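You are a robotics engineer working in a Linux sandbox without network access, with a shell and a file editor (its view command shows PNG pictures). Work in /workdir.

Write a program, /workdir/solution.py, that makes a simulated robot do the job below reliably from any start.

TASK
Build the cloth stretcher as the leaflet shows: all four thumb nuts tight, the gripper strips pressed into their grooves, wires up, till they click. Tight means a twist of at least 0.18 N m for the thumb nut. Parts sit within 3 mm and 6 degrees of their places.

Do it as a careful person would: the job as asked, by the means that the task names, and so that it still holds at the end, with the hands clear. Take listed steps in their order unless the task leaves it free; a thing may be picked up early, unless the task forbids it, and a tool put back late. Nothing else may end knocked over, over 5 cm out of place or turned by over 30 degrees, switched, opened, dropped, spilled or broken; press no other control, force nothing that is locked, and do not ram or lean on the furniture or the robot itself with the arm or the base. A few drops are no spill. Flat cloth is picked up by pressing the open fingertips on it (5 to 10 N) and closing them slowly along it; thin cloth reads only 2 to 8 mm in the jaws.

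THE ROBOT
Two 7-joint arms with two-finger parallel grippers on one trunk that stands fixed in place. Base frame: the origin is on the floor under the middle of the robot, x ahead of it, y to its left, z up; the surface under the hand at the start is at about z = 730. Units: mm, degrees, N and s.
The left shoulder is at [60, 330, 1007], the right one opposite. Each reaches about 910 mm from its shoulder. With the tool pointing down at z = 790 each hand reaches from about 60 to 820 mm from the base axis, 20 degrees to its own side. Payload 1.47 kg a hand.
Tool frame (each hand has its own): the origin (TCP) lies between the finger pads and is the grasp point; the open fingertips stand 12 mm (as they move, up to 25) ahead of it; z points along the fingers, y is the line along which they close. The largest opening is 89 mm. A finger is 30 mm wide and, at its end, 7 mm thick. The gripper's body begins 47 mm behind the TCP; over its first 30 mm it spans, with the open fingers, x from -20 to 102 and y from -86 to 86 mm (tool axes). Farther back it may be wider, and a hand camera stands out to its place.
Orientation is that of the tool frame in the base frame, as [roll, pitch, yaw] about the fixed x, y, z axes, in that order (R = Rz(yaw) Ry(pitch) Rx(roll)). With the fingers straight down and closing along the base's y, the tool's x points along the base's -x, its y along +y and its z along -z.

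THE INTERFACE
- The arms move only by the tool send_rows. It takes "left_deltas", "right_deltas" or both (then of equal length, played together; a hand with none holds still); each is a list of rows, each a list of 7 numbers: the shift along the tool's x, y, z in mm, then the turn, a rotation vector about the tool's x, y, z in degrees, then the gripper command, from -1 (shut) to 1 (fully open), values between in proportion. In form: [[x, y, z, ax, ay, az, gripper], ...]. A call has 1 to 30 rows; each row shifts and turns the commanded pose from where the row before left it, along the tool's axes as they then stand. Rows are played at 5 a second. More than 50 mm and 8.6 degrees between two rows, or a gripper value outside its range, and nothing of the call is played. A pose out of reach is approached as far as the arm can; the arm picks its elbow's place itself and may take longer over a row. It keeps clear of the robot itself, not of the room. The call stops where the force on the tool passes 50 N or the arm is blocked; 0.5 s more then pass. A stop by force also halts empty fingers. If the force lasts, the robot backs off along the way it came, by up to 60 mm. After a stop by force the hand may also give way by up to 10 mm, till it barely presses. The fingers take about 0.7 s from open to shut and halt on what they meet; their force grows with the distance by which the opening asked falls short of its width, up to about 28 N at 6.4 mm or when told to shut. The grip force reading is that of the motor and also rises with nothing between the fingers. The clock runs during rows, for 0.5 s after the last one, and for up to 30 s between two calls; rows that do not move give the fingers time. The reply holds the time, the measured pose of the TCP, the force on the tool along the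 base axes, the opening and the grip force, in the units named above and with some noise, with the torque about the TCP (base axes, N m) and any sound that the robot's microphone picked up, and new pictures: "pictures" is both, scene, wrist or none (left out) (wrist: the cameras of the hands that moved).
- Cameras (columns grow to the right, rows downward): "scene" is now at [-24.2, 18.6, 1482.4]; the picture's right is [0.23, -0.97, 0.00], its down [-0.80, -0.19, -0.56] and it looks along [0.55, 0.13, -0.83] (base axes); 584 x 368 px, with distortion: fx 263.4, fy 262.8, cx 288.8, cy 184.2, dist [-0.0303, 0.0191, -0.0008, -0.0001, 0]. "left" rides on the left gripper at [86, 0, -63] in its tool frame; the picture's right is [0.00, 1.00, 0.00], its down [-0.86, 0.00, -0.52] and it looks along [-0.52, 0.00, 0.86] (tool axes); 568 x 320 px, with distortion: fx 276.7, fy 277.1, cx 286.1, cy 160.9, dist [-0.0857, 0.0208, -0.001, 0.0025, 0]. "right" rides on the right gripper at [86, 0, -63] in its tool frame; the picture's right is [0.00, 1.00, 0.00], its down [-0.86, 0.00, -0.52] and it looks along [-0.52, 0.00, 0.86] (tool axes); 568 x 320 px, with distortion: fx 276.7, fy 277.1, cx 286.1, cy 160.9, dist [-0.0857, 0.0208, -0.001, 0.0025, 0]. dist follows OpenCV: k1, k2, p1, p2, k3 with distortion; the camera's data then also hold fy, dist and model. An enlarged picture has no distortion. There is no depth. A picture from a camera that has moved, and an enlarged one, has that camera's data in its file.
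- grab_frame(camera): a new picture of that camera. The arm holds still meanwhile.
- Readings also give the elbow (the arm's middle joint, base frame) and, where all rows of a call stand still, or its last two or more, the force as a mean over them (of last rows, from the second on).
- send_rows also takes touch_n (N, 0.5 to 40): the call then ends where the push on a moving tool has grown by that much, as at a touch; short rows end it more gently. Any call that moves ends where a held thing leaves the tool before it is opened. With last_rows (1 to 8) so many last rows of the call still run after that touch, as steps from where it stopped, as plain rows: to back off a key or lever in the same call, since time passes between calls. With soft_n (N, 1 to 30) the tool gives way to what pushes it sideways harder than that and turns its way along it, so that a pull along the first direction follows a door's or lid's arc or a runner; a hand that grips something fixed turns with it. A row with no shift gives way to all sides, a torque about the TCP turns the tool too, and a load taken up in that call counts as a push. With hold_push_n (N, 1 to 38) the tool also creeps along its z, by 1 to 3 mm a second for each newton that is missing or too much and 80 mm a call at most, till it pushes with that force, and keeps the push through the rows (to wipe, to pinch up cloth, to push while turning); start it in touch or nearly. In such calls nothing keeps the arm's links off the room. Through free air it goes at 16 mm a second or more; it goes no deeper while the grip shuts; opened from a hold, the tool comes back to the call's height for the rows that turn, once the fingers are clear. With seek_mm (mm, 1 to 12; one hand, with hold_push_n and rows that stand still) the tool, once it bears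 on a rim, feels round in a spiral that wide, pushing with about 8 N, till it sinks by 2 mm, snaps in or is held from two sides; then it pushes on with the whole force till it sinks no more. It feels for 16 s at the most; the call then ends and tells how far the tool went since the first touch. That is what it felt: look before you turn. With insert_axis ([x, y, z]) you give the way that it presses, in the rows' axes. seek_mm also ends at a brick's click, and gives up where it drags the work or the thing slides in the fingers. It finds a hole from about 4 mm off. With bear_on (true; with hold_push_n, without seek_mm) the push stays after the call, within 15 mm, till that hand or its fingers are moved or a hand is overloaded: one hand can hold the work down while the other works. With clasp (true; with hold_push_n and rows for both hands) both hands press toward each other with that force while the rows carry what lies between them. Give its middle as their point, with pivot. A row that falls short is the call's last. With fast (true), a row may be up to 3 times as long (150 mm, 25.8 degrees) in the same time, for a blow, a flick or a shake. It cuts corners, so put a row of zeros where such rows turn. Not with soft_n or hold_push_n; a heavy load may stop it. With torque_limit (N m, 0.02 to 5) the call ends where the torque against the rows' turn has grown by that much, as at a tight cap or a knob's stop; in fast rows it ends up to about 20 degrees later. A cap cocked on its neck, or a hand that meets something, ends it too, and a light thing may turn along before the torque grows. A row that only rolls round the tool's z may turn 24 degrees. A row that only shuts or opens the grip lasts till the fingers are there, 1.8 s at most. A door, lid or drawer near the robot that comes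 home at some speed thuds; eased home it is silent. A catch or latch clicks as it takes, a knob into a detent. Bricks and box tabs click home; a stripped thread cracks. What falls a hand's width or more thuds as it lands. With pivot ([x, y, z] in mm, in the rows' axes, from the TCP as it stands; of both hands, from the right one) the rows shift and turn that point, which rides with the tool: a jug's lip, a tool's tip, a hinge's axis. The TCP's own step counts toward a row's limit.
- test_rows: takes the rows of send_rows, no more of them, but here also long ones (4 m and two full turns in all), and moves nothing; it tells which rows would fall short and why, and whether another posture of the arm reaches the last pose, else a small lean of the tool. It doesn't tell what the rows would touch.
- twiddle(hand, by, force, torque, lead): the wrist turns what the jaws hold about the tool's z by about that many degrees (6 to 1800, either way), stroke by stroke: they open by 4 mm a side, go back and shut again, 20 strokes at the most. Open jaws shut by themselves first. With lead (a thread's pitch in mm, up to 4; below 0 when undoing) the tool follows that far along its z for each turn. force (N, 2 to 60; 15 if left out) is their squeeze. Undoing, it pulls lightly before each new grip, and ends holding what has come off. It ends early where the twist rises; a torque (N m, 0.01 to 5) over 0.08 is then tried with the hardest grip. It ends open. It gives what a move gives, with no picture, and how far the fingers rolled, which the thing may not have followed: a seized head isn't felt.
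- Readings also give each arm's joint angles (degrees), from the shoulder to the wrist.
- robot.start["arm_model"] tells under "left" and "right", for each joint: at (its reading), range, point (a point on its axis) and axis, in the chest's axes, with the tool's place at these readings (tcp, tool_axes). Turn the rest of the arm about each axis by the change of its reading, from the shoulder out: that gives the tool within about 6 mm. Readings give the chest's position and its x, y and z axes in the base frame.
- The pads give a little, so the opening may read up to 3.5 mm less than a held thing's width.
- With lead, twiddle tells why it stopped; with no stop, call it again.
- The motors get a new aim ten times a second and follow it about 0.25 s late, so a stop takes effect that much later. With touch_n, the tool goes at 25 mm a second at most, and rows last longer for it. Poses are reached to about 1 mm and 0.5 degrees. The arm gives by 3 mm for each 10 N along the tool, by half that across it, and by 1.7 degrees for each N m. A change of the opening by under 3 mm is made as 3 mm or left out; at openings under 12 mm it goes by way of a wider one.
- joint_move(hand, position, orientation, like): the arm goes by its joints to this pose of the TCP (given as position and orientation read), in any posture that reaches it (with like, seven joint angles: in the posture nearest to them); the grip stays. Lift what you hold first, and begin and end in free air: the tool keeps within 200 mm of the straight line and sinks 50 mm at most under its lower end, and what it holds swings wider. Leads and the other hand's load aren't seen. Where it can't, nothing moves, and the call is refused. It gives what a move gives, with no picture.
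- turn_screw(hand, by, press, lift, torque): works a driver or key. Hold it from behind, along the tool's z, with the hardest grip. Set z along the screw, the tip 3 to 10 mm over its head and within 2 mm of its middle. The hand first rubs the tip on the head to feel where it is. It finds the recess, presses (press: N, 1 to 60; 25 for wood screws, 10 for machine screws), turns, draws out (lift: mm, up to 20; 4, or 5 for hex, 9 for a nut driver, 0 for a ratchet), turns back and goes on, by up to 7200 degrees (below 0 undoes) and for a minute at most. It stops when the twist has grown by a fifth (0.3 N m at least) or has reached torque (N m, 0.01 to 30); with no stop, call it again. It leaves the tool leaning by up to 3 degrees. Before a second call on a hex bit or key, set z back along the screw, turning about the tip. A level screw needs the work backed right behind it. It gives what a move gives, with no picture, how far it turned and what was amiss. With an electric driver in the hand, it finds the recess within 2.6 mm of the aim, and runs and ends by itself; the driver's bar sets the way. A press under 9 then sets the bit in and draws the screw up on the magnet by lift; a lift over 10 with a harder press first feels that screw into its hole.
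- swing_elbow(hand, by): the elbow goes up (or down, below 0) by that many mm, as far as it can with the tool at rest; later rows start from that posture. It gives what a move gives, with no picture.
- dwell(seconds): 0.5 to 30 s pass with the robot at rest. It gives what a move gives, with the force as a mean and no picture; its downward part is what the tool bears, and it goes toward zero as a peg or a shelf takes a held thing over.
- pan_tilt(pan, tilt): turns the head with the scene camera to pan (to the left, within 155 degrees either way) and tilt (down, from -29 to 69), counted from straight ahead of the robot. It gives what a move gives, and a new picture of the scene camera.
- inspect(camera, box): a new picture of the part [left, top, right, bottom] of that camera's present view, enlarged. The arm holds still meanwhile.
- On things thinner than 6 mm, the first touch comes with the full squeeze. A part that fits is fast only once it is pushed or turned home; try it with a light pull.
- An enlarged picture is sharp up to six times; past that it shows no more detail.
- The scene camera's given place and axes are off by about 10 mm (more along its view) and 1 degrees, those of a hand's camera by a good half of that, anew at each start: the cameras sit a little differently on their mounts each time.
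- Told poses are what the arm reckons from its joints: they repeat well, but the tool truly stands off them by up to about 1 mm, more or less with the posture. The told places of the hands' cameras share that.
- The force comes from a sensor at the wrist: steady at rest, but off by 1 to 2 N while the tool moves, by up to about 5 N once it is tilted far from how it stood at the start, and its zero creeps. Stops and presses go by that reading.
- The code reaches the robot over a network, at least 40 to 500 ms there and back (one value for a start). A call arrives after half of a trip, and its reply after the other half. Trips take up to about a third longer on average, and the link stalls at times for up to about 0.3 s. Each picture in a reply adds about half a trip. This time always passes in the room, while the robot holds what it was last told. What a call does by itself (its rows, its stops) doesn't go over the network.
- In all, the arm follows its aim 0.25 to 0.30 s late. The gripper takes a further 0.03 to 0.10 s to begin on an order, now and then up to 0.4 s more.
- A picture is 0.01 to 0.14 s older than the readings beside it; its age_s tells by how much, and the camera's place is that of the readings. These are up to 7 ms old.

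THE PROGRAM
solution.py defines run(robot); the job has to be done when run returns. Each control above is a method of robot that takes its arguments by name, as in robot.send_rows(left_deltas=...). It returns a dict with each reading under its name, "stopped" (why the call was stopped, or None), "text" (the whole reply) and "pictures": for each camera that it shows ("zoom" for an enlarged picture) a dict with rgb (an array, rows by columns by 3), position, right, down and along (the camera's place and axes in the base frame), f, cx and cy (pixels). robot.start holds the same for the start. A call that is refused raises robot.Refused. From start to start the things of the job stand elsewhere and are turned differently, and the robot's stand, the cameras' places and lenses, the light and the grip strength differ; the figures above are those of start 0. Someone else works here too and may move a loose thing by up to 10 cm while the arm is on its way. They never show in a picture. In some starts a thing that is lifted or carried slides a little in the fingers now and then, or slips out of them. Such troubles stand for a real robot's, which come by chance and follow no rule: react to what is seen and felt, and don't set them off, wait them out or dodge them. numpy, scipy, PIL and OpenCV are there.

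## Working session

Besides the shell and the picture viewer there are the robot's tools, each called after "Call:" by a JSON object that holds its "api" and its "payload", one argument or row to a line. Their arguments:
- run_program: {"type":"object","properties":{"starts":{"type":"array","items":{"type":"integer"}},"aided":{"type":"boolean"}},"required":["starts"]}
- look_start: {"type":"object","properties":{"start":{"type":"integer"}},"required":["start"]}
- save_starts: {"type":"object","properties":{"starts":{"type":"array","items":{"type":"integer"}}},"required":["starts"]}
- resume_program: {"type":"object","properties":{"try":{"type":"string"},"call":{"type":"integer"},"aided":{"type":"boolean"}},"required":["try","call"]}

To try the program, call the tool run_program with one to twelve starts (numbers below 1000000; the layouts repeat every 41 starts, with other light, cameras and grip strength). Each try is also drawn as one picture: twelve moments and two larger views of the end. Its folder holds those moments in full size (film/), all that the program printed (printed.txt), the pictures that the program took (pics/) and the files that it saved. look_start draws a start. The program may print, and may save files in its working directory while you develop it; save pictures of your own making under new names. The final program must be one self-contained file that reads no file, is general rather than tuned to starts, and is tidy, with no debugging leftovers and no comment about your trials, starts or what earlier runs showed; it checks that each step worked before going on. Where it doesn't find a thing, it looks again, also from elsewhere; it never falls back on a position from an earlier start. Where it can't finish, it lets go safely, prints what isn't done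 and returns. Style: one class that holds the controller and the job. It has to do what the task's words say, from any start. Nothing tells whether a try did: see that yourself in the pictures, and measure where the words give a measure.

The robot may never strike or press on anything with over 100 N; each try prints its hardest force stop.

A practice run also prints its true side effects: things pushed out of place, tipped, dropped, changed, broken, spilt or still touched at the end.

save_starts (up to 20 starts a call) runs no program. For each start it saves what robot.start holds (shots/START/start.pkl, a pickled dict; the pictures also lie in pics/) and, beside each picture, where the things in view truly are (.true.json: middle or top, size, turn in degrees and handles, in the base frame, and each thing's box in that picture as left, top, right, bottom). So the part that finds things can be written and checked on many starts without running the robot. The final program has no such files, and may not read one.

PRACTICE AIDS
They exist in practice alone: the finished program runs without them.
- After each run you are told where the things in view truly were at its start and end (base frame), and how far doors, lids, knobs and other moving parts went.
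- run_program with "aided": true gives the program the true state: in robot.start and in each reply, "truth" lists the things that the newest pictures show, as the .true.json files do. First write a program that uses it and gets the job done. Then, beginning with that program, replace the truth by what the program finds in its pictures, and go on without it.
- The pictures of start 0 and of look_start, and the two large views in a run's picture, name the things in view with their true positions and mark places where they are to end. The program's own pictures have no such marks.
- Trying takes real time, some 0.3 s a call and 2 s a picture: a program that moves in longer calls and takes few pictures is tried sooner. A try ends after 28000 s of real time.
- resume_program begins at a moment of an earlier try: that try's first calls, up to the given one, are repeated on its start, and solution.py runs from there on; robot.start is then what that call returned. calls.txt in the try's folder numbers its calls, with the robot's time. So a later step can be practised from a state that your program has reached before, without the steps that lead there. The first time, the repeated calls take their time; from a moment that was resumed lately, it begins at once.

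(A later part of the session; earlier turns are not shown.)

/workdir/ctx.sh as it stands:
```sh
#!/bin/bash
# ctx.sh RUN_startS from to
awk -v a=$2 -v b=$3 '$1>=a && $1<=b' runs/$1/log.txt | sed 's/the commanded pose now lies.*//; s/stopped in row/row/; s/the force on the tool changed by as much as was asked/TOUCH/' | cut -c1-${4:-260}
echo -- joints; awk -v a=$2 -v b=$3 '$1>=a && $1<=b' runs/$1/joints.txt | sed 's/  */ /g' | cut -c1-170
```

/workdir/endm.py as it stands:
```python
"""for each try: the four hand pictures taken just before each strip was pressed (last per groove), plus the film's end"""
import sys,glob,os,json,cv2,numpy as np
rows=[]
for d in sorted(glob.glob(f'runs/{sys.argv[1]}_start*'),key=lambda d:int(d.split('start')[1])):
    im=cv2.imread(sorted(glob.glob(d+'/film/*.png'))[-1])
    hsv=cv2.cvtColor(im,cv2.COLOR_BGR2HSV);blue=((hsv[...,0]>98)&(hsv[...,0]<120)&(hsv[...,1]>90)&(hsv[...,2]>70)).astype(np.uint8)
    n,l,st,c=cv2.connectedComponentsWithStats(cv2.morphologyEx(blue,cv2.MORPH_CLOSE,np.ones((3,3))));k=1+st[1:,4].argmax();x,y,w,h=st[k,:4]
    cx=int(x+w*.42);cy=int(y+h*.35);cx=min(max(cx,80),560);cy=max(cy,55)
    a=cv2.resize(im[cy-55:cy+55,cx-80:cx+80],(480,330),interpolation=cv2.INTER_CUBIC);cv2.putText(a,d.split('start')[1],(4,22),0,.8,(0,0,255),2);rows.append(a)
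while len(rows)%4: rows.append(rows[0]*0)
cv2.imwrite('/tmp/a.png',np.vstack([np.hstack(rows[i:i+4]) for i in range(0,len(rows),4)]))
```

```bash
cd /workdir && ./ctx.sh 051_start311 650 700 200 | head -70; ./ctx.sh 051_start311 728 900 170 | grep -v "^[0-9]* \(left\|right\) \[" | head -120
```

```text
650 t1461 seize {share=0.31 count=89} 0.85
655 t1469 feel {share=0.80 count=91} moved [-1.46 0.16 -0.5 0. -0.05 0.01]
655 t1469 taken w 24.80
656 t1472  > send_rows {'fast': True} heard: thud | row 10 (right hand): the held thing left the tool; the commanded pose is now the measured one
656 t1472 TROUBLE the nut slipped out of the fingers
669 t1479 seated? nut {share=0.56 count=100} 0.06
669 t1479 stock 3.72 st[ 590 -250]1.00 st[ 590 -200]0.99 st[ 526 -337]0.94 st[ 308 -297]0.97e nu[ 453 -438]1.00 nu[615 -79]0.90 3
669 t1479 room cpu 1.53
669 t1479 ADD nut cpu 289.36 real 1768.32
673 t1495 identify {kind=nut pose=[615.6  -80.75 751.93 180.    -0.16   0.  ] tint=0.92} {share=0.91 count=215} tilt 180.00
673 t1495 ASIDE nut
673 t1495 way_down cpu 0.40
673 t1495 take nut left {tool=[ -9.03   5.23 -14.73  15.75  58.56 -27.28] cost=6.50} 40.00 7.63 [0. 0. 0.]
674 t1503 UNWIND right (-25.90 -32.00 -23.30 134.80 -12.50 75.30 12.00)
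679 t1512 seize {share=0.64 count=120} 0.96
684 t1520 feel {share=0.79 count=105} moved [ 0.97 -0.08 1.12 0. 0.35 0. ]
684 t1520 taken w 24.00
684 t1520 put_down left [472.76 -92.03 757.68 -25.07  94.7   69.19]
686 t1525 feel {share=0.78 count=106} moved [ 0.04 -0.02 -0.02 0. 0. 0. ]
690 t1532 aside True
692 t1539 UNWIND left (-159.20 57.90 129.70 131.90 -40.70 92.70 41.00)
699 t1552 identify {kind=nut pose=[471.96 -94.54 750.79  29.14 111.57 108.6 ] tint=0.86} {share=0.97 count=161} tilt 91.30
699 t1552 ASIDE nut
699 t1552 way_down cpu 0.81
699 t1552 take nut right {tool=[ -0.34  21.38   6.87  59.97 -59.03  75.8 ] cost=1.46} 40.00 2.09 [0. 0. 0.]
-- joints
660 right [-63.2 -29.3 6.8 135.4 3.3 73.6 -3.4] 1287.9 [ 330. -55. 1019.71 0. 0. 0. ] 21 [ 0.96 -0. ]
670 right [-18.9 26.2 37.8 118.4 23.2 24. -75.1] 1250.9 [582.63 21.75 847.2 22.72 -20.85 47.23] 54 [0.32 0.44]
672 right [13.3 32.5 3.1 94.4 16.1 51.2 45. ] 1225.8 [611.28 20.19 844.57 13.97 -3.92 -59.21] 2 [0.75 0.25]
674 right [-25.9 -32. -23.3 134.8 -12.5 75.3 12. ] 1281.0 [ 330. -55. 1019.71 0. 0. 0. ] 75 [ 0.96 -0. ]
678 left [ 33.3 62.2 38.9 77.3 -96.2 88.5 130.1] 1107.1 [669.75 -41.03 794.17 56.74 -19.5 71.03] 103 [0.34 0.87]
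685 left [ 23.2 62.6 56.2 76.2 -70.2 93.4 -33.5] 1116.0 [594.19 -47.01 789.45 29.05 8.76 -73.23] 138 [0.83 0.44]
692 left [-159.2 57.9 129.7 131.9 -40.7 92.7 41. ] 1191.1 [ 330. 55. 1019.71 0. 0. -0. ] 265 [ 0.96 -0. ]
696 right [ 0.5 5. 16.4 134.6 46. 41. -109.4] 1294.9 [464.59 26.43 860.68 27.68 -13.59 63.63] 13 [0.44 0.51]
698 right [ 10.7 26.8 11.1 100.1 12.8 66.8 -24.5] 1245.1 [522.18 27.01 855.49 18.3 10.77 12.33] 11 [0.88 0.28]
700 right [ 12.9 8.2 15.1 136.7 10. 25.7 -40.8] 1290.1 [470.93 29.52 825.82 6.05 -10.36 30.29] 6 [0.42 0.12]
739 t1616 seated? nut {share=0.55 count=100} 0.06
739 t1616 stock 3.73 st[ 590 -250]0.99 st[ 589 -200]0.99 st[ 525 -336]0.93 st[ 308 -297]0.97e nu[ 454 -438]1.00 nu[477 -85]1.00e 3
739 t1616 room cpu 0.05
739 t1616 ADD nut cpu 304.09 real 1877.15
743 t1630 identify {kind=nut pose=[ 454.74 -439.4   730.07   -0.      0.     -0.82] tint=1.00} {share=0.86 count=149} tilt 0.00
743 t1630 take nut right {tool=[  -0.     -0.     27.25 -178.29  -24.78   -0.  ] cost=0.00} 40.00 0.57 [0. 0. 0.]
745 t1633 seize {share=0.83 count=89} 1.00
750 t1641 feel {share=0.77 count=87} moved [ 0.16 0.07 0.16 0.02 -0. 0. ]
750 t1641 taken w 24.50
753 t1646 sight {share=0.80 count=143} part [ 0.8 0.16 -0.6 0.03 -0.3 0. ] base [-0.38 -1.29 -0.1 ] ends [[ 0.37 1.27 24.82] [ 0.37 1.39 24.71]] tilt 0.00 0.00 sh 0.75 0.
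756 t1653  > send_rows {'touch_n': 4} row 10 (right hand): TOUCH; 
756 t1653 insert 0 6.37 [[ 0.47 -0.23 6.37] [ 0.47 -0.34 6.37]] [[-0.08 0. ] [-0.08 0.01]] [ 1.5 -0.1 -1.1 0.06 -0.01 0. ] aim
758 t1653 sight {share=0.82 count=139} part [ 0.74 0.17 -0.24 0.03 -0.3 0. ] base [ 0.27 0.31 -0.1 ] ends [[ 1.12 -0.39 6.42] [ 1.12 -0.45 6.28]] tilt 0.00 0.00 sh 0.84 0
762 t1658 sight {share=0.90 count=185} part [-1.11 -0.34 -0.31 0.09 -0.17 -0. ] base [-0.47 -0.54 0.04] ends [[-0.04 -0.43 6.06] [-0.04 -0.49 6.01]] tilt 0.00 0.00 sh 0.6
762 t1658 confirm {share=0.90 count=185} [[-0.04 -0.43 6.06] [-0.04 -0.49 6.01]]
762 t1658 TIGHTEN
765 t1661 sight {share=0.82 count=118} part [-0.18 -0.33 -0.06 0.13 -0.02 -0. ] base [ 0.74 -0.24 0.19] ends [[-0.3 -0.7 5.98] [-0.3 -0.76 5.96]] tilt 0.00 0.00 sh 0.86 0
765 t1661 confirm {share=0.82 count=118} [[-0.3 -0.7 5.98] [-0.3 -0.76 5.96]]
768 t1730  > twiddle {'hand': 'right', 'by': 1200, 'force': 15, 'torque': 0.3, 'lead': 1.0} fingers rolled: 1150.0 | strokes: 7
772 t1736 sight {share=0.80 count=129} part [-0.03 -0.43 0.26 0.04 0.01 0. ] base [-0. 0. -0.1] ends [[-0.14 -0.41 3.04] [-0.14 -0.41 3.04]] tilt 0.00 0.00 sh 0.85 0.00 0
772 t1736 confirm {share=0.80 count=129} [[-0.14 -0.41 3.04] [-0.14 -0.41 3.04]]
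775 t1812  > twiddle {'hand': 'right', 'by': 1200, 'force': 15, 'torque': 0.3, 'lead': 1.0} fingers rolled: 1075.0 | strokes: 8 | stopped: the twist at the wrist rose to 
779 t1816 sight {share=0.73 count=138} part [ 0.03 -0.76 -0.18 0.22 0.09 -0. ] base [ 0.17 -0.1 -0.02] ends [[-0.17 -0.74 -0.12] [-0.17 -0.74 -0.13]] tilt 0.00 0.00 sh 0.
779 t1816 confirm {share=0.73 count=138} [[-0.17 -0.74 -0.12] [-0.17 -0.74 -0.13]]
779 t1816 room cpu 0.06
779 t1816 ADD nut cpu 309.10 real 2085.41
783 t1823 identify {kind=nut pose=[476.54 -80.08 750.71  89.87  -0.49  -0.43] tint=0.99} {share=0.90 count=115} tilt 89.87
783 t1823 ASIDE nut
783 t1823 way_down cpu 0.33
783 t1823 take nut left {tool=[  0.02  26.41  10.61  94.88 -94.94  48.21] cost=4.14} 40.00 5.22 [0. 0. 0.]
785 t1834  > send_rows {'fast': True} left hand out of reach, approached as far as the arm can: row 20 (row 20: the arm is stretched; short by 18.0 mm and 0.0 degrees)
786 t1835  > send_rows {'fast': True} left hand out of reach, approached as far as the arm can: row 2 (row 2: the arm is stretched; short by 15.0 mm and 0.0 degrees)
786 t1835 UNWIND left (51.00 76.70 29.00 21.90 -46.50 115.10 -32.30)
790 t1847  > send_rows {'fast': True} left hand out of reach, approached as far as the arm can: row 20 (row 20: the arm is stretched; short by 18.0 mm and 0.0 degrees)
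791 t1848  > send_rows {'fast': True} left hand out of reach, approached as far as the arm can: row 2 (row 2: the arm is stretched; short by 15.0 mm and 0.0 degrees)
791 t1848 TROUBLE the left hand does not reach its goal
803 t1856 SWEEP (nut)
816 t1886 swept [511.18 89.76] 5.45
831 t1928 swept [671.63 58.55] 13.47
845 t1970 swept [ 670.94 -231.45] 14.90
857 t2003 swept [391.63 59.22] 13.82
858 t2022 UNWIND left (-26.40 -32.00 -23.10 135.20 -12.40 75.00 12.00)
872 t2040 swept [ 390.94 -230.78] 6.19
883 t2062 UNWIND left (-26.70 -31.80 -22.80 135.10 -12.00 75.00 11.60)
888 t2071 swept [672.41 388.55] 10.63
899 t2097 UNWIND left (-59.50 -85.40 28.90 158.50 27.70 93.60 114.40)
-- joints
```

```bash
cd /workdir && grep -n "def " src/40_pick.py && grep -n "def effort" -A32 solution.py && grep -n "def strain" -A28 solution.py
```

```text
5:    def grasps(kind, pose):
35:    def effort(self, hand, pose, width, obstacles, rise=0., twist_limit=150):
46:    def pick_effort(self, hand, pose, grasp, obstacles):
54:    def open_places(self, kind):
58:    def best_place(self, hand, kind, grasp, obstacles):
70:    def direct_plan(self, part, pose):
84:    def pick_plans(self, part, pose, extra=()):
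92:    def loose_plans(self, part):
109:    def free_spots(self, part):
127:    def rests(kind, grasp):
138:    def way_down(self, part, plans, good=lambda pose: True):
140:        def turning_grasps(rest):
163:    def take(self, part, plan):
173:    def tug(self, hand):
184:    def lift(self, hand):
186:        def room(step):
196:    def seize(self, part, plan):
215:    def reach_in(self, hand, goal, kind):
222:    def close_on(self, hand, goal, width, kind):
231:    def back_off(self, hand, pose, pace=(12, 4)):
235:    def feel(self, hand, view):
248:    def follow_slide(self, views, part):
253:        def merit():
270:    def carry(self, hand, pose):
278:    def let_go(self, hand, carrier=None, room=10):
287:    def put_down(self, hand, pose):
298:    def set_aside(self, hand, good=lambda pose: True):
305:    def move_aside(self, part, good, due=False):
318:    def fingertip_poses(point):
324:    def drags(self, part):
352:    def drag(self, part):
373:    def handovers(self, part, plan):
397:    def roll_over(self, part, good, due):
402:        def keeps(hand, grasp):
1515:    def effort(self, hand, pose, width, obstacles, rise=0., twist_limit=150):
1516-        """What it costs to work at this pose with the jaws this wide; infinite if out of reach or in the way of things."""
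1517-        strain = max(self.strain(hand, shift(z=up) @ pose, twist_limit) for up in {0, rise})
1518-        if strain == np.inf:
1519-            return strain
1520-        spans = gripper_boxes(width)
1521-        spans[:, 0, 2] -= 40
1522-        other = gap(placed((pose, spans)), self.parked[OTHER[hand]], 50)
1523-        tips, body = gap(placed((pose, spans[:2])), obstacles, 5), gap(placed((pose, spans[2:])), obstacles, 15)
1524-        return strain + (15 - body) / 10 + (50 - other) / 30 if tips > .9 and body > 3 and other > 0 else np.inf
1525-
1526-    def pick_effort(self, hand, pose, grasp, obstacles):
1527-        """The cost of taking a part that lies in this pose, and the opening to come with."""
1528-        for room, extra in ((14, 0), (7, .7)):
1529-            cost = self.effort(hand, pose @ grasp.tool, grasp.width + room, obstacles)
1530-            if cost < np.inf:
1531-                return cost + extra, grasp.width + room
1532-        return np.inf, None
1533-
1534-    def open_places(self, kind):
1535-        taken = [part.place for part in self.parts if part.kind == kind and part.carrier == 'base']
1536-        return [place for place in PLACES[kind] if all(apart(place, other)[0] > 1 for other in taken)]
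1537-
1538-    def best_place(self, hand, kind, grasp, obstacles):
1539-        """The easiest of the open places for a part in this grasp: its cost and the part's pose on the base."""
1540-        options = [(np.inf, None)]
1541-        if grasp.firm and -grasp.tool[2, 2] > (.98 if kind == 'nut' else .6) and abs(grasp.tool[2, 1]) < .1:
1542-            for place in self.open_places(kind):
1543-                yaws = [-self.polar(hand, self.base.pose @ place @ grasp.tool)[5]] if kind == 'nut' else (0, 180)
1544-                for yaw in yaws:
1545-                    tool = self.base.pose @ place @ shift(z=1.5) @ turn(z=yaw) @ grasp.tool
1546-                    cost = self.effort(hand, tool, grasp.width + 8, obstacles, HOLDS[kind].depth + 12)
1547-                    options.append((cost, place @ turn(z=yaw)))
539:    def strain(self, hand, pose, twist_limit=150):
540-        """0 for an easy pose, rising to 1 at the limits of the arm, infinite beyond. Poses that have failed cost more."""
541-        extension, twist = norm(self.wrist(hand, pose)), abs(self.polar(hand, pose)[5])
542-        ahead = pose[0, 3] - WRIST_BACK * pose[0, 2]
543-        shares = (extension - 590) / 52, (215 - extension) / 65, (twist - twist_limit + 40) / 40, (230 - ahead) / 90
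544-        if max(shares) > 1 or self.crowded(hand, pose):
545-            return np.inf
546-        down, sideways = self.wrist_bend(hand, pose)
547-        failures = sum(other == hand and (np.array(apart(pose, failed)) < (70, 10)).all() for other, failed in self.dead_ends)
548-        return sum(max(share, 0) ** 2 for share in shares) + ramp(down, .3, 0) * (.5 + 4 * abs(sideways)) + 2.5 * failures
549-
550-    def pose_of(self, part, tools=None):
551-        """Where a part is in the robot's frame; it may be loose, in a hand or on the base."""
552-        if part.carrier in HANDS:
553-            return (tools[part.carrier] if tools else self.tool(part.carrier)) @ part.pose
554-        return self.base.pose @ part.pose if part.carrier == 'base' else part.pose
555-
556-    def obstacles(self, without=(), extra=()):
557-        things = [(self.pose_of(part), part.shape.bulk + (0 if part.sure else np.array([[-2], [2]]))) for part in self.parts
558-                  if part.carrier not in HANDS and not any(part is other for other in without)]
559-        floor = boxes((-2000, 2000, -2000, 2000, self.table - 100, self.table))
560-        return placed((np.eye(4), floor), *things, *extra, *[(f.pose, f.boxes) for f in self.fixtures])
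561-
562-    def elbow(self, hand, pose):
563-        if pose is None:
564-            return np.array(self.reading[hand + '_elbow'])
565-        return self.shoulder[hand] + elbow_for(self.wrist(hand, pose))
566-
567-    def arm(self, hand, pose=None, room=0.):
```

Call:
{"api": "run_program", "payload": {
  "starts": [326,327,328,329,330,331,332,333,334,335,336,337]
}}

```text
start 326: the program ran to its end; ended at 1687 s after 727 calls; force stops 0; side effects: none; picture: runs/053_start326/film.png
truly, at the start (base frame, mm): side cheek middle [552.0, -88.0, 788.0], turned 0.0 degrees; side cheek middle [552.0, -142.0, 788.0], turned 0.0 degrees; brace middle [552.0, 261.0, 756.0], turned 0.0 degrees; cross rail middle [689.0, 516.0, 747.0], turned -106.0 degrees; cross rail middle [597.0, 418.0, 747.0], turned -90.0 degrees; side rail middle [479.0, 424.0, 747.0], turned 95.0 degrees; side rail middle [381.0, 441.0, 747.0], turned 89.0 degrees; thumb nut middle [389.0, -263.0, 745.0], turned 59.0 degrees; thumb nut middle [399.0, -76.0, 745.0], turned -20.0 degrees; thumb nut middle [425.0, -401.0, 737.0], turned 155.0 degrees; thumb nut middle [481.0, -427.0, 737.0], turned -101.0 degrees; gripper strip middle [640.0, -198.0, 746.0], turned 0.0 degrees; gripper strip middle [640.0, -248.0, 746.0], turned 0.0 degrees; gripper strip middle [600.0, -354.0, 746.0], turned 92.0 degrees; gripper strip middle [493.0, -217.0, 746.0], turned -39.0 degrees; stretcher base middle [562.0, 90.0, 747.0], turned -90.0 degrees
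truly, at the end (base frame, mm): side cheek middle [553.0, -8.0, 796.0], turned -2.0 degrees; side cheek middle [561.0, 191.0, 796.0], turned -2.0 degrees; brace middle [557.0, 91.0, 775.0], turned -92.0 degrees; cross rail middle [458.0, 95.0, 825.0], turned 88.0 degrees; cross rail middle [658.0, 87.0, 825.0], turned -92.0 degrees; side rail middle [554.0, -9.0, 825.0], turned -2.0 degrees; side rail middle [562.0, 191.0, 825.0], turned -2.0 degrees; thumb nut middle [461.0, 195.0, 841.0], turned 10.0 degrees; thumb nut middle [454.0, -5.0, 841.0], turned 32.0 degrees; thumb nut middle [661.0, 187.0, 841.0], turned 133.0 degrees; thumb nut middle [653.0, -12.0, 841.0], turned -141.0 degrees; gripper strip middle [554.0, -9.0, 837.0], turned -2.0 degrees; gripper strip middle [562.0, 191.0, 837.0], turned -2.0 degrees; gripper strip middle [658.0, 87.0, 837.0], turned 88.0 degrees; gripper strip middle [458.0, 95.0, 837.0], turned 88.0 degrees
Trying again: the fingers did not close well on the nut.
The stretcher is built.

start 327: the program ran to its end; ended at 1615 s after 782 calls; force stops 0; side effects: none; picture: runs/053_start327/film.png
truly, at the start (base frame, mm): side cheek middle [552.0, -138.0, 788.0], turned 0.0 degrees; side cheek middle [552.0, -192.0, 788.0], turned 0.0 degrees; brace middle [552.0, 211.0, 756.0], turned 0.0 degrees; cross rail middle [717.0, 427.0, 747.0], turned -91.0 degrees; cross rail middle [597.0, 368.0, 747.0], turned -90.0 degrees; side rail middle [519.0, 402.0, 747.0], turned -82.0 degrees; side rail middle [401.0, 408.0, 747.0], turned -107.0 degrees; thumb nut middle [628.0, -384.0, 745.0], turned -89.0 degrees; thumb nut middle [412.0, -400.0, 745.0], turned -2.0 degrees; thumb nut middle [774.0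, -309.0, 737.0], turned -68.0 degrees; thumb nut middle [618.0, -443.0, 737.0], turned -67.0 degrees; gripper strip middle [640.0, -248.0, 746.0], turned 0.0 degrees; gripper strip middle [640.0, -298.0, 746.0], turned 0.0 degrees; gripper strip middle [463.0, -232.0, 746.0], turned -178.0 degrees; gripper strip middle [464.0, -298.0, 746.0], turned 0.0 degrees; stretcher base middle [562.0, 40.0, 747.0], turned -90.0 degrees
truly, at the end (base frame, mm): side cheek middle [562.0, -71.0, 796.0], turned -1.0 degrees; side cheek middle [566.0, 129.0, 796.0], turned -1.0 degrees; brace middle [564.0, 29.0, 775.0], turned -91.0 degrees; cross rail middle [664.0, 28.0, 825.0], turned 89.0 degrees; cross rail middle [464.0, 31.0, 825.0], turned 89.0 degrees; side rail middle [563.0, -71.0, 825.0], turned 179.0 degrees; side rail middle [566.0, 129.0, 825.0], turned 179.0 degrees; thumb nut middle [466.0, 130.0, 841.0], turned -94.0 degrees; thumb nut middle [462.0, -69.0, 841.0], turned 23.0 degrees; thumb nut middle [666.0, 127.0, 841.0], turned 79.0 degrees; thumb nut middle [662.0, -72.0, 841.0], turned -150.0 degrees; gripper strip middle [563.0, -71.0, 837.0], turned -1.0 degrees; gripper strip middle [664.0, 28.0, 837.0], turned 89.0 degrees; gripper strip middle [566.0, 129.0, 837.0], turned 179.0 degrees; gripper strip middle [464.0, 31.0, 837.0], turned 89.0 degrees
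Trying again: the nut does not sit in its place.
Trying again: the nut sticks in its place.
The stretcher is built.

start 328: the program ran to its end; ended at 1625 s after 745 calls; force stops 0; side effects: none; picture: runs/053_start328/film.png
truly, at the start (base frame, mm): side cheek middle [552.0, -38.0, 788.0], turned 0.0 degrees; side cheek middle [552.0, -92.0, 788.0], turned 0.0 degrees; brace middle [552.0, 311.0, 756.0], turned 0.0 degrees; cross rail middle [672.0, 468.0, 747.0], turned -90.0 degrees; cross rail middle [597.0, 468.0, 747.0], turned -90.0 degrees; side rail middle [522.0, 468.0, 747.0], turned -90.0 degrees; side rail middle [408.0, 487.0, 747.0], turned 84.0 degrees; thumb nut middle [667.0, -357.0, 737.0], turned 74.0 degrees; thumb nut middle [451.0, -151.0, 745.0], turned 92.0 degrees; thumb nut middle [762.0, -257.0, 737.0], turned -173.0 degrees; thumb nut middle [704.0, -299.0, 745.0], turned -172.0 degrees; gripper strip middle [640.0, -148.0, 746.0], turned 0.0 degrees; gripper strip middle [640.0, -198.0, 746.0], turned 0.0 degrees; gripper strip middle [401.0, -320.0, 745.0], turned -113.0 degrees; gripper strip middle [408.0, -152.0, 746.0], turned -93.0 degrees; stretcher base middle [562.0, 140.0, 747.0], turned -90.0 degrees
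truly, at the end (base frame, mm): side cheek middle [564.0, 237.0, 796.0], turned -1.0 degrees; side cheek middle [563.0, 37.0, 796.0], turned -1.0 degrees; brace middle [564.0, 137.0, 775.0], turned 90.0 degrees; cross rail middle [463.0, 138.0, 825.0], turned 90.0 degrees; cross rail middle [664.0, 137.0, 825.0], turned -90.0 degrees; side rail middle [563.0, 37.0, 825.0], turned 179.0 degrees; side rail middle [565.0, 238.0, 825.0], turned -1.0 degrees; thumb nut middle [663.0, 36.0, 841.0], turned -23.0 degrees; thumb nut middle [664.0, 236.0, 841.0], turned 40.0 degrees; thumb nut middle [464.0, 238.0, 841.0], turned -113.0 degrees; thumb nut middle [463.0, 38.0, 841.0], turned -95.0 degrees; gripper strip middle [664.0, 137.0, 837.0], turned -90.0 degrees; gripper strip middle [565.0, 238.0, 837.0], turned -1.0 degrees; gripper strip middle [463.0, 138.0, 837.0], turned -90.0 degrees; gripper strip middle [563.0, 37.0, 837.0], turned 179.0 degrees; yellow t-shirt middle [565.0, -710.0, 732.0], its own corners (two of the hem, then the upper outer ends) [[383.0, -845.0, 732.0], [383.0, -576.0, 735.0], [653.0, -501.0, 733.0], [653.0, -919.0, 733.0]], the middle of its top edge [726.0, -710.0, 732.0], 100% lying open
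Trying again: the nut slipped out of the fingers.
The stretcher is built.

start 329: the program ran to its end; ended at 1942 s after 890 calls; force stops 0; side effects: none; picture: runs/053_start329/film.png
truly, at the start (base frame, mm): side cheek middle [452.0, -238.0, 788.0], turned 0.0 degrees; side cheek middle [452.0, -292.0, 788.0], turned 0.0 degrees; brace middle [431.0, 111.0, 756.0], turned -4.0 degrees; cross rail middle [620.0, 286.0, 747.0], turned -117.0 degrees; cross rail middle [497.0, 268.0, 747.0], turned -90.0 degrees; side rail middle [422.0, 268.0, 747.0], turned -90.0 degrees; side rail middle [347.0, 268.0, 747.0], turned -90.0 degrees; thumb nut middle [279.0, -164.0, 745.0], turned 41.0 degrees; thumb nut middle [285.0, -413.0, 745.0], turned -169.0 degrees; thumb nut middle [285.0, -272.0, 745.0], turned 180.0 degrees; thumb nut middle [260.0, -331.0, 737.0], turned 75.0 degrees; gripper strip middle [457.0, -353.0, 746.0], turned -2.0 degrees; gripper strip middle [521.0, -391.0, 746.0], turned 2.0 degrees; gripper strip middle [641.0, -540.0, 738.0], turned -139.0 degrees; gripper strip middle [353.0, -551.0, 743.0], turned -75.0 degrees; stretcher base middle [462.0, -60.0, 747.0], turned -90.0 degrees
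truly, at the end (base frame, mm): side cheek middle [451.0, 17.0, 796.0], turned -1.0 degrees; side cheek middle [449.0, -182.0, 796.0], turned -1.0 degrees; brace middle [450.0, -83.0, 775.0], turned -91.0 degrees; cross rail middle [350.0, -82.0, 825.0], turned 89.0 degrees; cross rail middle [550.0, -84.0, 825.0], turned 89.0 degrees; side rail middle [451.0, 18.0, 825.0], turned 179.0 degrees; side rail middle [449.0, -182.0, 825.0], turned 179.0 degrees; thumb nut middle [551.0, 16.0, 841.0], turned 158.0 degrees; thumb nut middle [549.0, -183.0, 841.0], turned -132.0 degrees; thumb nut middle [351.0, 18.0, 841.0], turned 174.0 degrees; thumb nut middle [349.0, -181.0, 841.0], turned -9.0 degrees; gripper strip middle [449.0, -182.0, 837.0], turned -1.0 degrees; gripper strip middle [350.0, -82.0, 837.0], turned 89.0 degrees; gripper strip middle [550.0, -84.0, 837.0], turned -91.0 degrees; gripper strip middle [451.0, 18.0, 837.0], turned -1.0 degrees; thread reel middle [577.0, -640.0, 751.0], turned -90.0 degrees
Trying again: the nut is no longer where it was.
The stretcher is built.

start 330: the program ran to its end; ended at 1600 s after 769 calls; force stops 0; side effects: none; picture: runs/053_start330/film.png
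truly, at the start (base frame, mm): side cheek middle [552.0, -38.0, 788.0], turned 0.0 degrees; side cheek middle [552.0, -92.0, 788.0], turned 0.0 degrees; brace middle [552.0, 311.0, 756.0], turned 0.0 degrees; cross rail middle [758.0, 492.0, 745.0], turned 130.0 degrees; cross rail middle [619.0, 464.0, 747.0], turned 90.0 degrees; side rail middle [522.0, 468.0, 747.0], turned -90.0 degrees; side rail middle [430.0, 486.0, 747.0], turned 77.0 degrees; thumb nut middle [367.0, -253.0, 739.0], turned 23.0 degrees; thumb nut middle [483.0, -215.0, 745.0], turned 178.0 degrees; thumb nut middle [695.0, -360.0, 737.0], turned 12.0 degrees; thumb nut middle [787.0, -163.0, 737.0], turned 9.0 degrees; gripper strip middle [610.0, -152.0, 746.0], turned 10.0 degrees; gripper strip middle [640.0, -198.0, 746.0], turned 0.0 degrees; gripper strip middle [394.0, -106.0, 746.0], turned 81.0 degrees; gripper strip middle [507.0, -315.0, 744.0], turned 170.0 degrees; stretcher base middle [562.0, 140.0, 747.0], turned -90.0 degrees
truly, at the end (base frame, mm): side cheek middle [562.0, 238.0, 796.0], turned 0.0 degrees; side cheek middle [563.0, 38.0, 796.0], turned 0.0 degrees; brace middle [563.0, 138.0, 775.0], turned -90.0 degrees; cross rail middle [462.0, 137.0, 825.0], turned 91.0 degrees; cross rail middle [663.0, 139.0, 825.0], turned 90.0 degrees; side rail middle [564.0, 38.0, 825.0], turned 0.0 degrees; side rail middle [562.0, 239.0, 825.0], turned 0.0 degrees; thumb nut middle [462.0, 238.0, 841.0], turned 35.0 degrees; thumb nut middle [463.0, 38.0, 841.0], turned 80.0 degrees; thumb nut middle [663.0, 38.0, 841.0], turned -23.0 degrees; thumb nut middle [662.0, 238.0, 841.0], turned 124.0 degrees; gripper strip middle [462.0, 137.0, 837.0], turned 91.0 degrees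; gripper strip middle [564.0, 38.0, 837.0], turned 0.0 degrees; gripper strip middle [562.0, 239.0, 837.0], turned -180.0 degrees; gripper strip middle [663.0, 139.0, 837.0], turned 90.0 degrees; yellow t-shirt middle [565.0, -710.0, 732.0], its own corners (two of the hem, then the upper outer ends) [[383.0, -845.0, 732.0], [383.0, -576.0, 735.0], [653.0, -501.0, 733.0], [653.0, -919.0, 733.0]], the middle of its top edge [726.0, -710.0, 732.0], 100% lying open
The stretcher is built.

start 331: the program ran to its end; ended at 1815 s after 812 calls; force stops 0; side effects: none; picture: runs/053_start331/film.png
truly, at the start (base frame, mm): side cheek middle [652.0, -138.0, 788.0], turned 0.0 degrees; side cheek middle [652.0, -192.0, 788.0], turned 0.0 degrees; brace middle [652.0, 211.0, 756.0], turned 0.0 degrees; cross rail middle [798.0, 417.0, 747.0], turned 64.0 degrees; cross rail middle [697.0, 368.0, 747.0], turned -90.0 degrees; side rail middle [622.0, 368.0, 747.0], turned -90.0 degrees; side rail middle [529.0, 390.0, 747.0], turned 88.0 degrees; thumb nut middle [460.0, -28.0, 737.0], turned 36.0 degrees; thumb nut middle [574.0, -332.0, 745.0], turned -10.0 degrees; thumb nut middle [557.0, -421.0, 742.0], turned 5.0 degrees; thumb nut middle [824.0, -116.0, 745.0], turned 97.0 degrees; gripper strip middle [740.0, -248.0, 746.0], turned 0.0 degrees; gripper strip middle [740.0, -298.0, 746.0], turned 0.0 degrees; gripper strip middle [484.0, -131.0, 746.0], turned 98.0 degrees; gripper strip middle [739.0, -406.0, 746.0], turned -138.0 degrees; stretcher base middle [662.0, 40.0, 747.0], turned -90.0 degrees
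truly, at the end (base frame, mm): side cheek middle [656.0, -65.0, 796.0], turned -1.0 degrees; side cheek middle [658.0, 135.0, 796.0], turned -1.0 degrees; brace middle [657.0, 35.0, 775.0], turned 89.0 degrees; cross rail middle [757.0, 34.0, 825.0], turned -91.0 degrees; cross rail middle [557.0, 36.0, 825.0], turned -91.0 degrees; side rail middle [656.0, -65.0, 825.0], turned 179.0 degrees; side rail middle [659.0, 135.0, 825.0], turned -1.0 degrees; thumb nut middle [558.0, 136.0, 841.0], turned -36.0 degrees; thumb nut middle [756.0, -66.0, 841.0], turned -22.0 degrees; thumb nut middle [758.0, 133.0, 841.0], turned -22.0 degrees; thumb nut middle [556.0, -63.0, 841.0], turned 10.0 degrees; gripper strip middle [557.0, 36.0, 837.0], turned 89.0 degrees; gripper strip middle [659.0, 135.0, 837.0], turned 0.0 degrees; gripper strip middle [656.0, -65.0, 837.0], turned -1.0 degrees; gripper strip middle [757.0, 34.0, 837.0], turned -91.0 degrees
Trying again: the nut does not sit in its place.
The stretcher is built.

start 332: the program ran to its end; ended at 1670 s after 711 calls; force stops 0; side effects: none; picture: runs/053_start332/film.png
truly, at the start (base frame, mm): side cheek middle [552.0, -138.0, 788.0], turned 0.0 degrees; side cheek middle [552.0, -192.0, 788.0], turned 0.0 degrees; brace middle [552.0, 211.0, 756.0], turned 0.0 degrees; cross rail middle [672.0, 368.0, 747.0], turned -90.0 degrees; cross rail middle [597.0, 368.0, 747.0], turned -90.0 degrees; side rail middle [511.0, 377.0, 747.0], turned 86.0 degrees; side rail middle [447.0, 368.0, 747.0], turned -90.0 degrees; thumb nut middle [408.0, -171.0, 745.0], turned 106.0 degrees; thumb nut middle [586.0, -338.0, 745.0], turned -66.0 degrees; thumb nut middle [764.0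, -250.0, 737.0], turned 111.0 degrees; thumb nut middle [403.0, -364.0, 745.0], turned 1.0 degrees; gripper strip middle [640.0, -248.0, 746.0], turned 0.0 degrees; gripper strip middle [640.0, -298.0, 746.0], turned 0.0 degrees; gripper strip middle [464.0, -248.0, 746.0], turned 0.0 degrees; gripper strip middle [809.0, -387.0, 738.0], turned 136.0 degrees; thread reel middle [677.0, -540.0, 751.0], turned -90.0 degrees
truly, at the end (base frame, mm): side cheek middle [562.0, -62.0, 796.0], turned 0.0 degrees; side cheek middle [561.0, 138.0, 796.0], turned 0.0 degrees; brace middle [562.0, 38.0, 775.0], turned -90.0 degrees; cross rail middle [662.0, 39.0, 825.0], turned -89.0 degrees; cross rail middle [461.0, 37.0, 825.0], turned 91.0 degrees; side rail middle [561.0, 138.0, 825.0], turned 1.0 degrees; side rail middle [562.0, -62.0, 825.0], turned 0.0 degrees; thumb nut middle [462.0, -62.0, 841.0], turned 28.0 degrees; thumb nut middle [461.0, 138.0, 841.0], turned 45.0 degrees; thumb nut middle [661.0, 138.0, 841.0], turned 40.0 degrees; thumb nut middle [662.0, -61.0, 841.0], turned 2.0 degrees; gripper strip middle [562.0, -62.0, 837.0], turned 0.0 degrees; gripper strip middle [561.0, 138.0, 837.0], turned 1.0 degrees; gripper strip middle [461.0, 37.0, 837.0], turned 91.0 degrees; gripper strip middle [662.0, 39.0, 837.0], turned -89.0 degrees
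The stretcher is built.

start 333: the program ran to its end; ended at 1775 s after 786 calls; force stops 0; side effects: none; picture: runs/053_start333/film.png
truly, at the start (base frame, mm): side cheek middle [652.0, -188.0, 788.0], turned 0.0 degrees; side cheek middle [652.0, -242.0, 788.0], turned 0.0 degrees; brace middle [652.0, 161.0, 756.0], turned 0.0 degrees; cross rail middle [870.0, 380.0, 744.0], turned 119.0 degrees; cross rail middle [697.0, 318.0, 747.0], turned -90.0 degrees; side rail middle [622.0, 318.0, 747.0], turned -90.0 degrees; side rail middle [547.0, 318.0, 747.0], turned -90.0 degrees; thumb nut middle [464.0, -234.0, 737.0], turned -110.0 degrees; thumb nut middle [909.0, -274.0, 737.0], turned -38.0 degrees; thumb nut middle [505.0, -456.0, 745.0], turned -122.0 degrees; thumb nut middle [691.0, -513.0, 737.0], turned 112.0 degrees; gripper strip middle [740.0, -298.0, 746.0], turned 0.0 degrees; gripper strip middle [740.0, -348.0, 746.0], turned 0.0 degrees; gripper strip middle [487.0, -338.0, 746.0], turned -96.0 degrees; gripper strip middle [831.0, -489.0, 738.0], turned -178.0 degrees; stretcher base middle [662.0, -10.0, 747.0], turned -90.0 degrees
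truly, at the end (base frame, mm): side cheek middle [657.0, -108.0, 796.0], turned -1.0 degrees; side cheek middle [658.0, 91.0, 796.0], turned -1.0 degrees; brace middle [658.0, -9.0, 775.0], turned 90.0 degrees; cross rail middle [758.0, -9.0, 825.0], turned -90.0 degrees; cross rail middle [558.0, -8.0, 825.0], turned 90.0 degrees; side rail middle [657.0, -109.0, 825.0], turned 180.0 degrees; side rail middle [658.0, 92.0, 825.0], turned 180.0 degrees; thumb nut middle [558.0, 92.0, 841.0], turned -77.0 degrees; thumb nut middle [758.0, 90.0, 841.0], turned 144.0 degrees; thumb nut middle [557.0, -107.0, 841.0], turned -75.0 degrees; thumb nut middle [757.0, -109.0, 841.0], turned 107.0 degrees; gripper strip middle [558.0, -8.0, 837.0], turned 90.0 degrees; gripper strip middle [658.0, 92.0, 837.0], turned 0.0 degrees; gripper strip middle [657.0, -109.0, 837.0], turned 180.0 degrees; gripper strip middle [758.0, -9.0, 837.0], turned -90.0 degrees
The stretcher is built.

start 334: the program ran to its end; ended at 1629 s after 738 calls; force stops 0; side effects: none; picture: runs/053_start334/film.png
truly, at the start (base frame, mm): side cheek middle [602.0, -138.0, 788.0], turned 0.0 degrees; side cheek middle [602.0, -192.0, 788.0], turned 0.0 degrees; brace middle [602.0, 211.0, 756.0], turned 0.0 degrees; cross rail middle [811.0, 416.0, 745.0], turned 31.0 degrees; cross rail middle [647.0, 368.0, 747.0], turned -90.0 degrees; side rail middle [572.0, 368.0, 747.0], turned -90.0 degrees; side rail middle [500.0, 382.0, 747.0], turned 85.0 degrees; thumb nut middle [699.0, -487.0, 737.0], turned 87.0 degrees; thumb nut middle [681.0, -400.0, 745.0], turned 107.0 degrees; thumb nut middle [479.0, -309.0, 745.0], turned 79.0 degrees; thumb nut middle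 [788.0, -395.0, 740.0], turned -14.0 degrees; gripper strip middle [690.0, -248.0, 746.0], turned 0.0 degrees; gripper strip middle [690.0, -298.0, 746.0], turned 0.0 degrees; gripper strip middle [586.0, -331.0, 746.0], turned 0.0 degrees; gripper strip middle [572.0, -483.0, 738.0], turned 160.0 degrees; stretcher base middle [612.0, 40.0, 747.0], turned -90.0 degrees
truly, at the end (base frame, mm): side cheek middle [604.0, -63.0, 796.0], turned 0.0 degrees; side cheek middle [602.0, 138.0, 796.0], turned 0.0 degrees; brace middle [603.0, 38.0, 775.0], turned -90.0 degrees; cross rail middle [703.0, 38.0, 825.0], turned -90.0 degrees; cross rail middle [502.0, 37.0, 825.0], turned 90.0 degrees; side rail middle [603.0, -62.0, 825.0], turned 0.0 degrees; side rail middle [602.0, 138.0, 825.0], turned 1.0 degrees; thumb nut middle [704.0, -62.0, 841.0], turned -3.0 degrees; thumb nut middle [504.0, -63.0, 841.0], turned 112.0 degrees; thumb nut middle [502.0, 137.0, 841.0], turned 73.0 degrees; thumb nut middle [702.0, 138.0, 841.0], turned 158.0 degrees; gripper strip middle [502.0, 37.0, 837.0], turned 90.0 degrees; gripper strip middle [602.0, 138.0, 837.0], turned 1.0 degrees; gripper strip middle [603.0, -62.0, 837.0], turned 0.0 degrees; gripper strip middle [703.0, 38.0, 837.0], turned 90.0 degrees
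Trying again: the nut is no longer where it was.
Trying again: the strip reaches no place as it sits in the fingers.
The stretcher is built.

start 335: the program ran to its end; ended at 2081 s after 804 calls; force stops 0; side effects: none; picture: runs/053_start335/film.png
truly, at the start (base frame, mm): side cheek middle [502.0, -88.0, 788.0], turned 0.0 degrees; side cheek middle [502.0, -142.0, 788.0], turned 0.0 degrees; brace middle [502.0, 261.0, 756.0], turned 0.0 degrees; cross rail middle [706.0, 474.0, 745.0], turned 159.0 degrees; cross rail middle [547.0, 418.0, 747.0], turned -90.0 degrees; side rail middle [472.0, 418.0, 747.0], turned -90.0 degrees; side rail middle [322.0, 362.0, 745.0], turned 90.0 degrees; thumb nut middle [319.0, -331.0, 741.0], turned 118.0 degrees; thumb nut middle [332.0, -30.0, 745.0], turned -131.0 degrees; thumb nut middle [318.0, -203.0, 740.0], turned 157.0 degrees; thumb nut middle [611.0, -367.0, 741.0], turned 165.0 degrees; gripper strip middle [590.0, -198.0, 746.0], turned 0.0 degrees; gripper strip middle [590.0, -248.0, 746.0], turned 0.0 degrees; gripper strip middle [383.0, -272.0, 746.0], turned -98.0 degrees; gripper strip middle [576.0, -421.0, 738.0], turned 8.0 degrees; stretcher base middle [512.0, 90.0, 747.0], turned -90.0 degrees
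truly, at the end (base frame, mm): side cheek middle [514.0, 184.0, 796.0], turned -1.0 degrees; side cheek middle [510.0, -15.0, 796.0], turned -1.0 degrees; brace middle [512.0, 84.0, 775.0], turned -91.0 degrees; cross rail middle [412.0, 86.0, 825.0], turned 89.0 degrees; cross rail middle [612.0, 82.0, 825.0], turned 89.0 degrees; side rail middle [510.0, -16.0, 825.0], turned 179.0 degrees; side rail middle [514.0, 184.0, 825.0], turned 179.0 degrees; thumb nut middle [414.0, 187.0, 841.0], turned 88.0 degrees; thumb nut middle [610.0, -18.0, 841.0], turned 79.0 degrees; thumb nut middle [410.0, -13.0, 841.0], turned 113.0 degrees; thumb nut middle [614.0, 182.0, 841.0], turned 41.0 degrees; gripper strip middle [412.0, 86.0, 837.0], turned 89.0 degrees; gripper strip middle [514.0, 184.0, 837.0], turned -1.0 degrees; gripper strip middle [510.0, -16.0, 837.0], turned 179.0 degrees; gripper strip middle [612.0, 82.0, 837.0], turned 89.0 degrees; yellow t-shirt middle [515.0, -760.0, 732.0], its own corners (two of the hem, then the upper outer ends) [[333.0, -895.0, 732.0], [333.0, -626.0, 735.0], [603.0, -551.0, 733.0], [603.0, -969.0, 733.0]], the middle of its top edge [676.0, -760.0, 732.0], 100% lying open
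The stretcher is built.

start 336: the program ran to its end; ended at 1893 s after 767 calls; force stops 0; side effects: none; picture: runs/053_start336/film.png
truly, at the start (base frame, mm): side cheek middle [402.0, -188.0, 788.0], turned 0.0 degrees; side cheek middle [402.0, -242.0, 788.0], turned 0.0 degrees; brace middle [402.0, 161.0, 756.0], turned 0.0 degrees; cross rail middle [598.0, 287.0, 746.0], turned 6.0 degrees; cross rail middle [447.0, 318.0, 747.0], turned -90.0 degrees; side rail middle [372.0, 318.0, 747.0], turned -90.0 degrees; side rail middle [297.0, 318.0, 747.0], turned -90.0 degrees; thumb nut middle [503.0, -467.0, 741.0], turned -167.0 degrees; thumb nut middle [335.0, -376.0, 745.0], turned -118.0 degrees; thumb nut middle [706.0, -321.0, 737.0], turned 2.0 degrees; thumb nut middle [617.0, -305.0, 737.0], turned -135.0 degrees; gripper strip middle [490.0, -298.0, 746.0], turned 0.0 degrees; gripper strip middle [455.0, -345.0, 746.0], turned 168.0 degrees; gripper strip middle [210.0, -221.0, 738.0], turned 88.0 degrees; gripper strip middle [390.0, -482.0, 743.0], turned 157.0 degrees; stretcher base middle [412.0, -10.0, 747.0], turned -90.0 degrees
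truly, at the end (base frame, mm): side cheek middle [415.0, 90.0, 796.0], turned 0.0 degrees; side cheek middle [413.0, -110.0, 796.0], turned 0.0 degrees; brace middle [414.0, -10.0, 775.0], turned -90.0 degrees; cross rail middle [315.0, -9.0, 825.0], turned -90.0 degrees; cross rail middle [515.0, -11.0, 825.0], turned 89.0 degrees; side rail middle [414.0, -110.0, 825.0], turned -1.0 degrees; side rail middle [416.0, 90.0, 825.0], turned 180.0 degrees; thumb nut middle [515.0, 89.0, 841.0], turned 130.0 degrees; thumb nut middle [315.0, 90.0, 841.0], turned -101.0 degrees; thumb nut middle [513.0, -111.0, 841.0], turned 110.0 degrees; thumb nut middle [313.0, -109.0, 841.0], turned -93.0 degrees; gripper strip middle [315.0, -9.0, 837.0], turned 90.0 degrees; gripper strip middle [515.0, -11.0, 837.0], turned -91.0 degrees; gripper strip middle [414.0, -110.0, 837.0], turned -1.0 degrees; gripper strip middle [416.0, 90.0, 837.0], turned 180.0 degrees; thread reel middle [527.0, -590.0, 751.0], turned -90.0 degrees
The stretcher is built.

start 337: the program ran to its end; ended at 1839 s after 860 calls; force stops 0; side effects: none; picture: runs/053_start337/film.png
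truly, at the start (base frame, mm): side cheek middle [602.0, -88.0, 788.0], turned 0.0 degrees; side cheek middle [602.0, -142.0, 788.0], turned 0.0 degrees; brace middle [602.0, 261.0, 756.0], turned 0.0 degrees; cross rail middle [816.0, 424.0, 745.0], turned -24.0 degrees; cross rail middle [646.0, 438.0, 747.0], turned 82.0 degrees; side rail middle [572.0, 418.0, 747.0], turned -90.0 degrees; side rail middle [450.0, 416.0, 747.0], turned -96.0 degrees; thumb nut middle [504.0, -343.0, 745.0], turned -177.0 degrees; thumb nut middle [562.0, -412.0, 737.0], turned -119.0 degrees; thumb nut middle [452.0, -53.0, 745.0], turned 86.0 degrees; thumb nut middle [763.0, -123.0, 745.0], turned -75.0 degrees; gripper strip middle [690.0, -198.0, 746.0], turned 0.0 degrees; gripper strip middle [641.0, -253.0, 746.0], turned 169.0 degrees; gripper strip middle [437.0, 107.0, 746.0], turned -96.0 degrees; gripper strip middle [408.0, -191.0, 738.0], turned -87.0 degrees; stretcher base middle [612.0, 90.0, 747.0], turned -90.0 degrees
truly, at the end (base frame, mm): side cheek middle [584.0, 174.0, 796.0], turned 1.0 degrees; side cheek middle [588.0, -26.0, 796.0], turned 1.0 degrees; brace middle [586.0, 74.0, 775.0], turned -89.0 degrees; cross rail middle [685.0, 77.0, 825.0], turned -89.0 degrees; cross rail middle [485.0, 73.0, 825.0], turned -89.0 degrees; side rail middle [587.0, -26.0, 825.0], turned 1.0 degrees; side rail middle [583.0, 175.0, 825.0], turned -179.0 degrees; thumb nut middle [488.0, -28.0, 841.0], turned -172.0 degrees; thumb nut middle [688.0, -24.0, 841.0], turned 154.0 degrees; thumb nut middle [484.0, 172.0, 841.0], turned 23.0 degrees; thumb nut middle [684.0, 177.0, 841.0], turned -125.0 degrees; gripper strip middle [587.0, -26.0, 837.0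], turned 1.0 degrees; gripper strip middle [485.0, 73.0, 837.0], turned -89.0 degrees; gripper strip middle [583.0, 175.0, 837.0], turned 1.0 degrees; gripper strip middle [685.0, 77.0, 837.0], turned -89.0 degrees
Trying again: the side rail is no longer where it was.
The stretcher is built.
```

```bash
cd /workdir && python endm.py 053 && cmp solution.py fin_v3.py && cmp solution.py runs/053_start337/solution.py && echo "final file unchanged"; grep -H "Trying again" runs/05[23]_start*/printed.txt | sed 's#runs/##; s#/printed.txt##' ; echo; echo "tries with retry: $(grep -l 'Trying again' runs/05[23]_start*/printed.txt | wc -l); with slip: $(grep -l 'slipped' runs/05[23]_start*/printed.txt | wc -l); slips: $(cat runs/05[23]_start*/printed.txt | grep -c slipped); built: $(grep -l 'is built' runs/05[23]_start*/printed.txt | wc -l)"
```

```text
final file unchanged
052_start315:Trying again: the cross rail is no longer where it was.
052_start315:Trying again: the nut does not sit in its place.
052_start315:Trying again: the nut sticks in its place.
052_start316:Trying again: the strip slipped out of the fingers.
052_start316:Trying again: the fingers did not close well on the strip.
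052_start318:Trying again: the cross rail slipped out of the fingers.
052_start318:Trying again: the strip is no longer where it was.
052_start319:Trying again: the cross rail is no longer where it was.
052_start320:Trying again: no strip lies where one was seen.
052_start321:Trying again: the nut slipped out of the fingers.
052_start322:Trying again: the nut is no longer where it was.
052_start323:Trying again: the cross rail slipped out of the fingers.
052_start323:Trying again: the nut slipped out of the fingers.
052_start324:Trying again: the cross rail is no longer where it was.
052_start325:Trying again: the cross rail does not sit in its place.
053_start326:Trying again: the fingers did not close well on the nut.
053_start327:Trying again: the nut does not sit in its place.
053_start327:Trying again: the nut sticks in its place.
053_start328:Trying again: the nut slipped out of the fingers.
053_start329:Trying again: the nut is no longer where it was.
053_start331:Trying again: the nut does not sit in its place.
053_start334:Trying again: the nut is no longer where it was.
053_start334:Trying again: the strip reaches no place as it sits in the fingers.
053_start337:Trying again: the side rail is no longer where it was.

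tries with retry: 17; with slip: 5; slips: 6; built: 24
```

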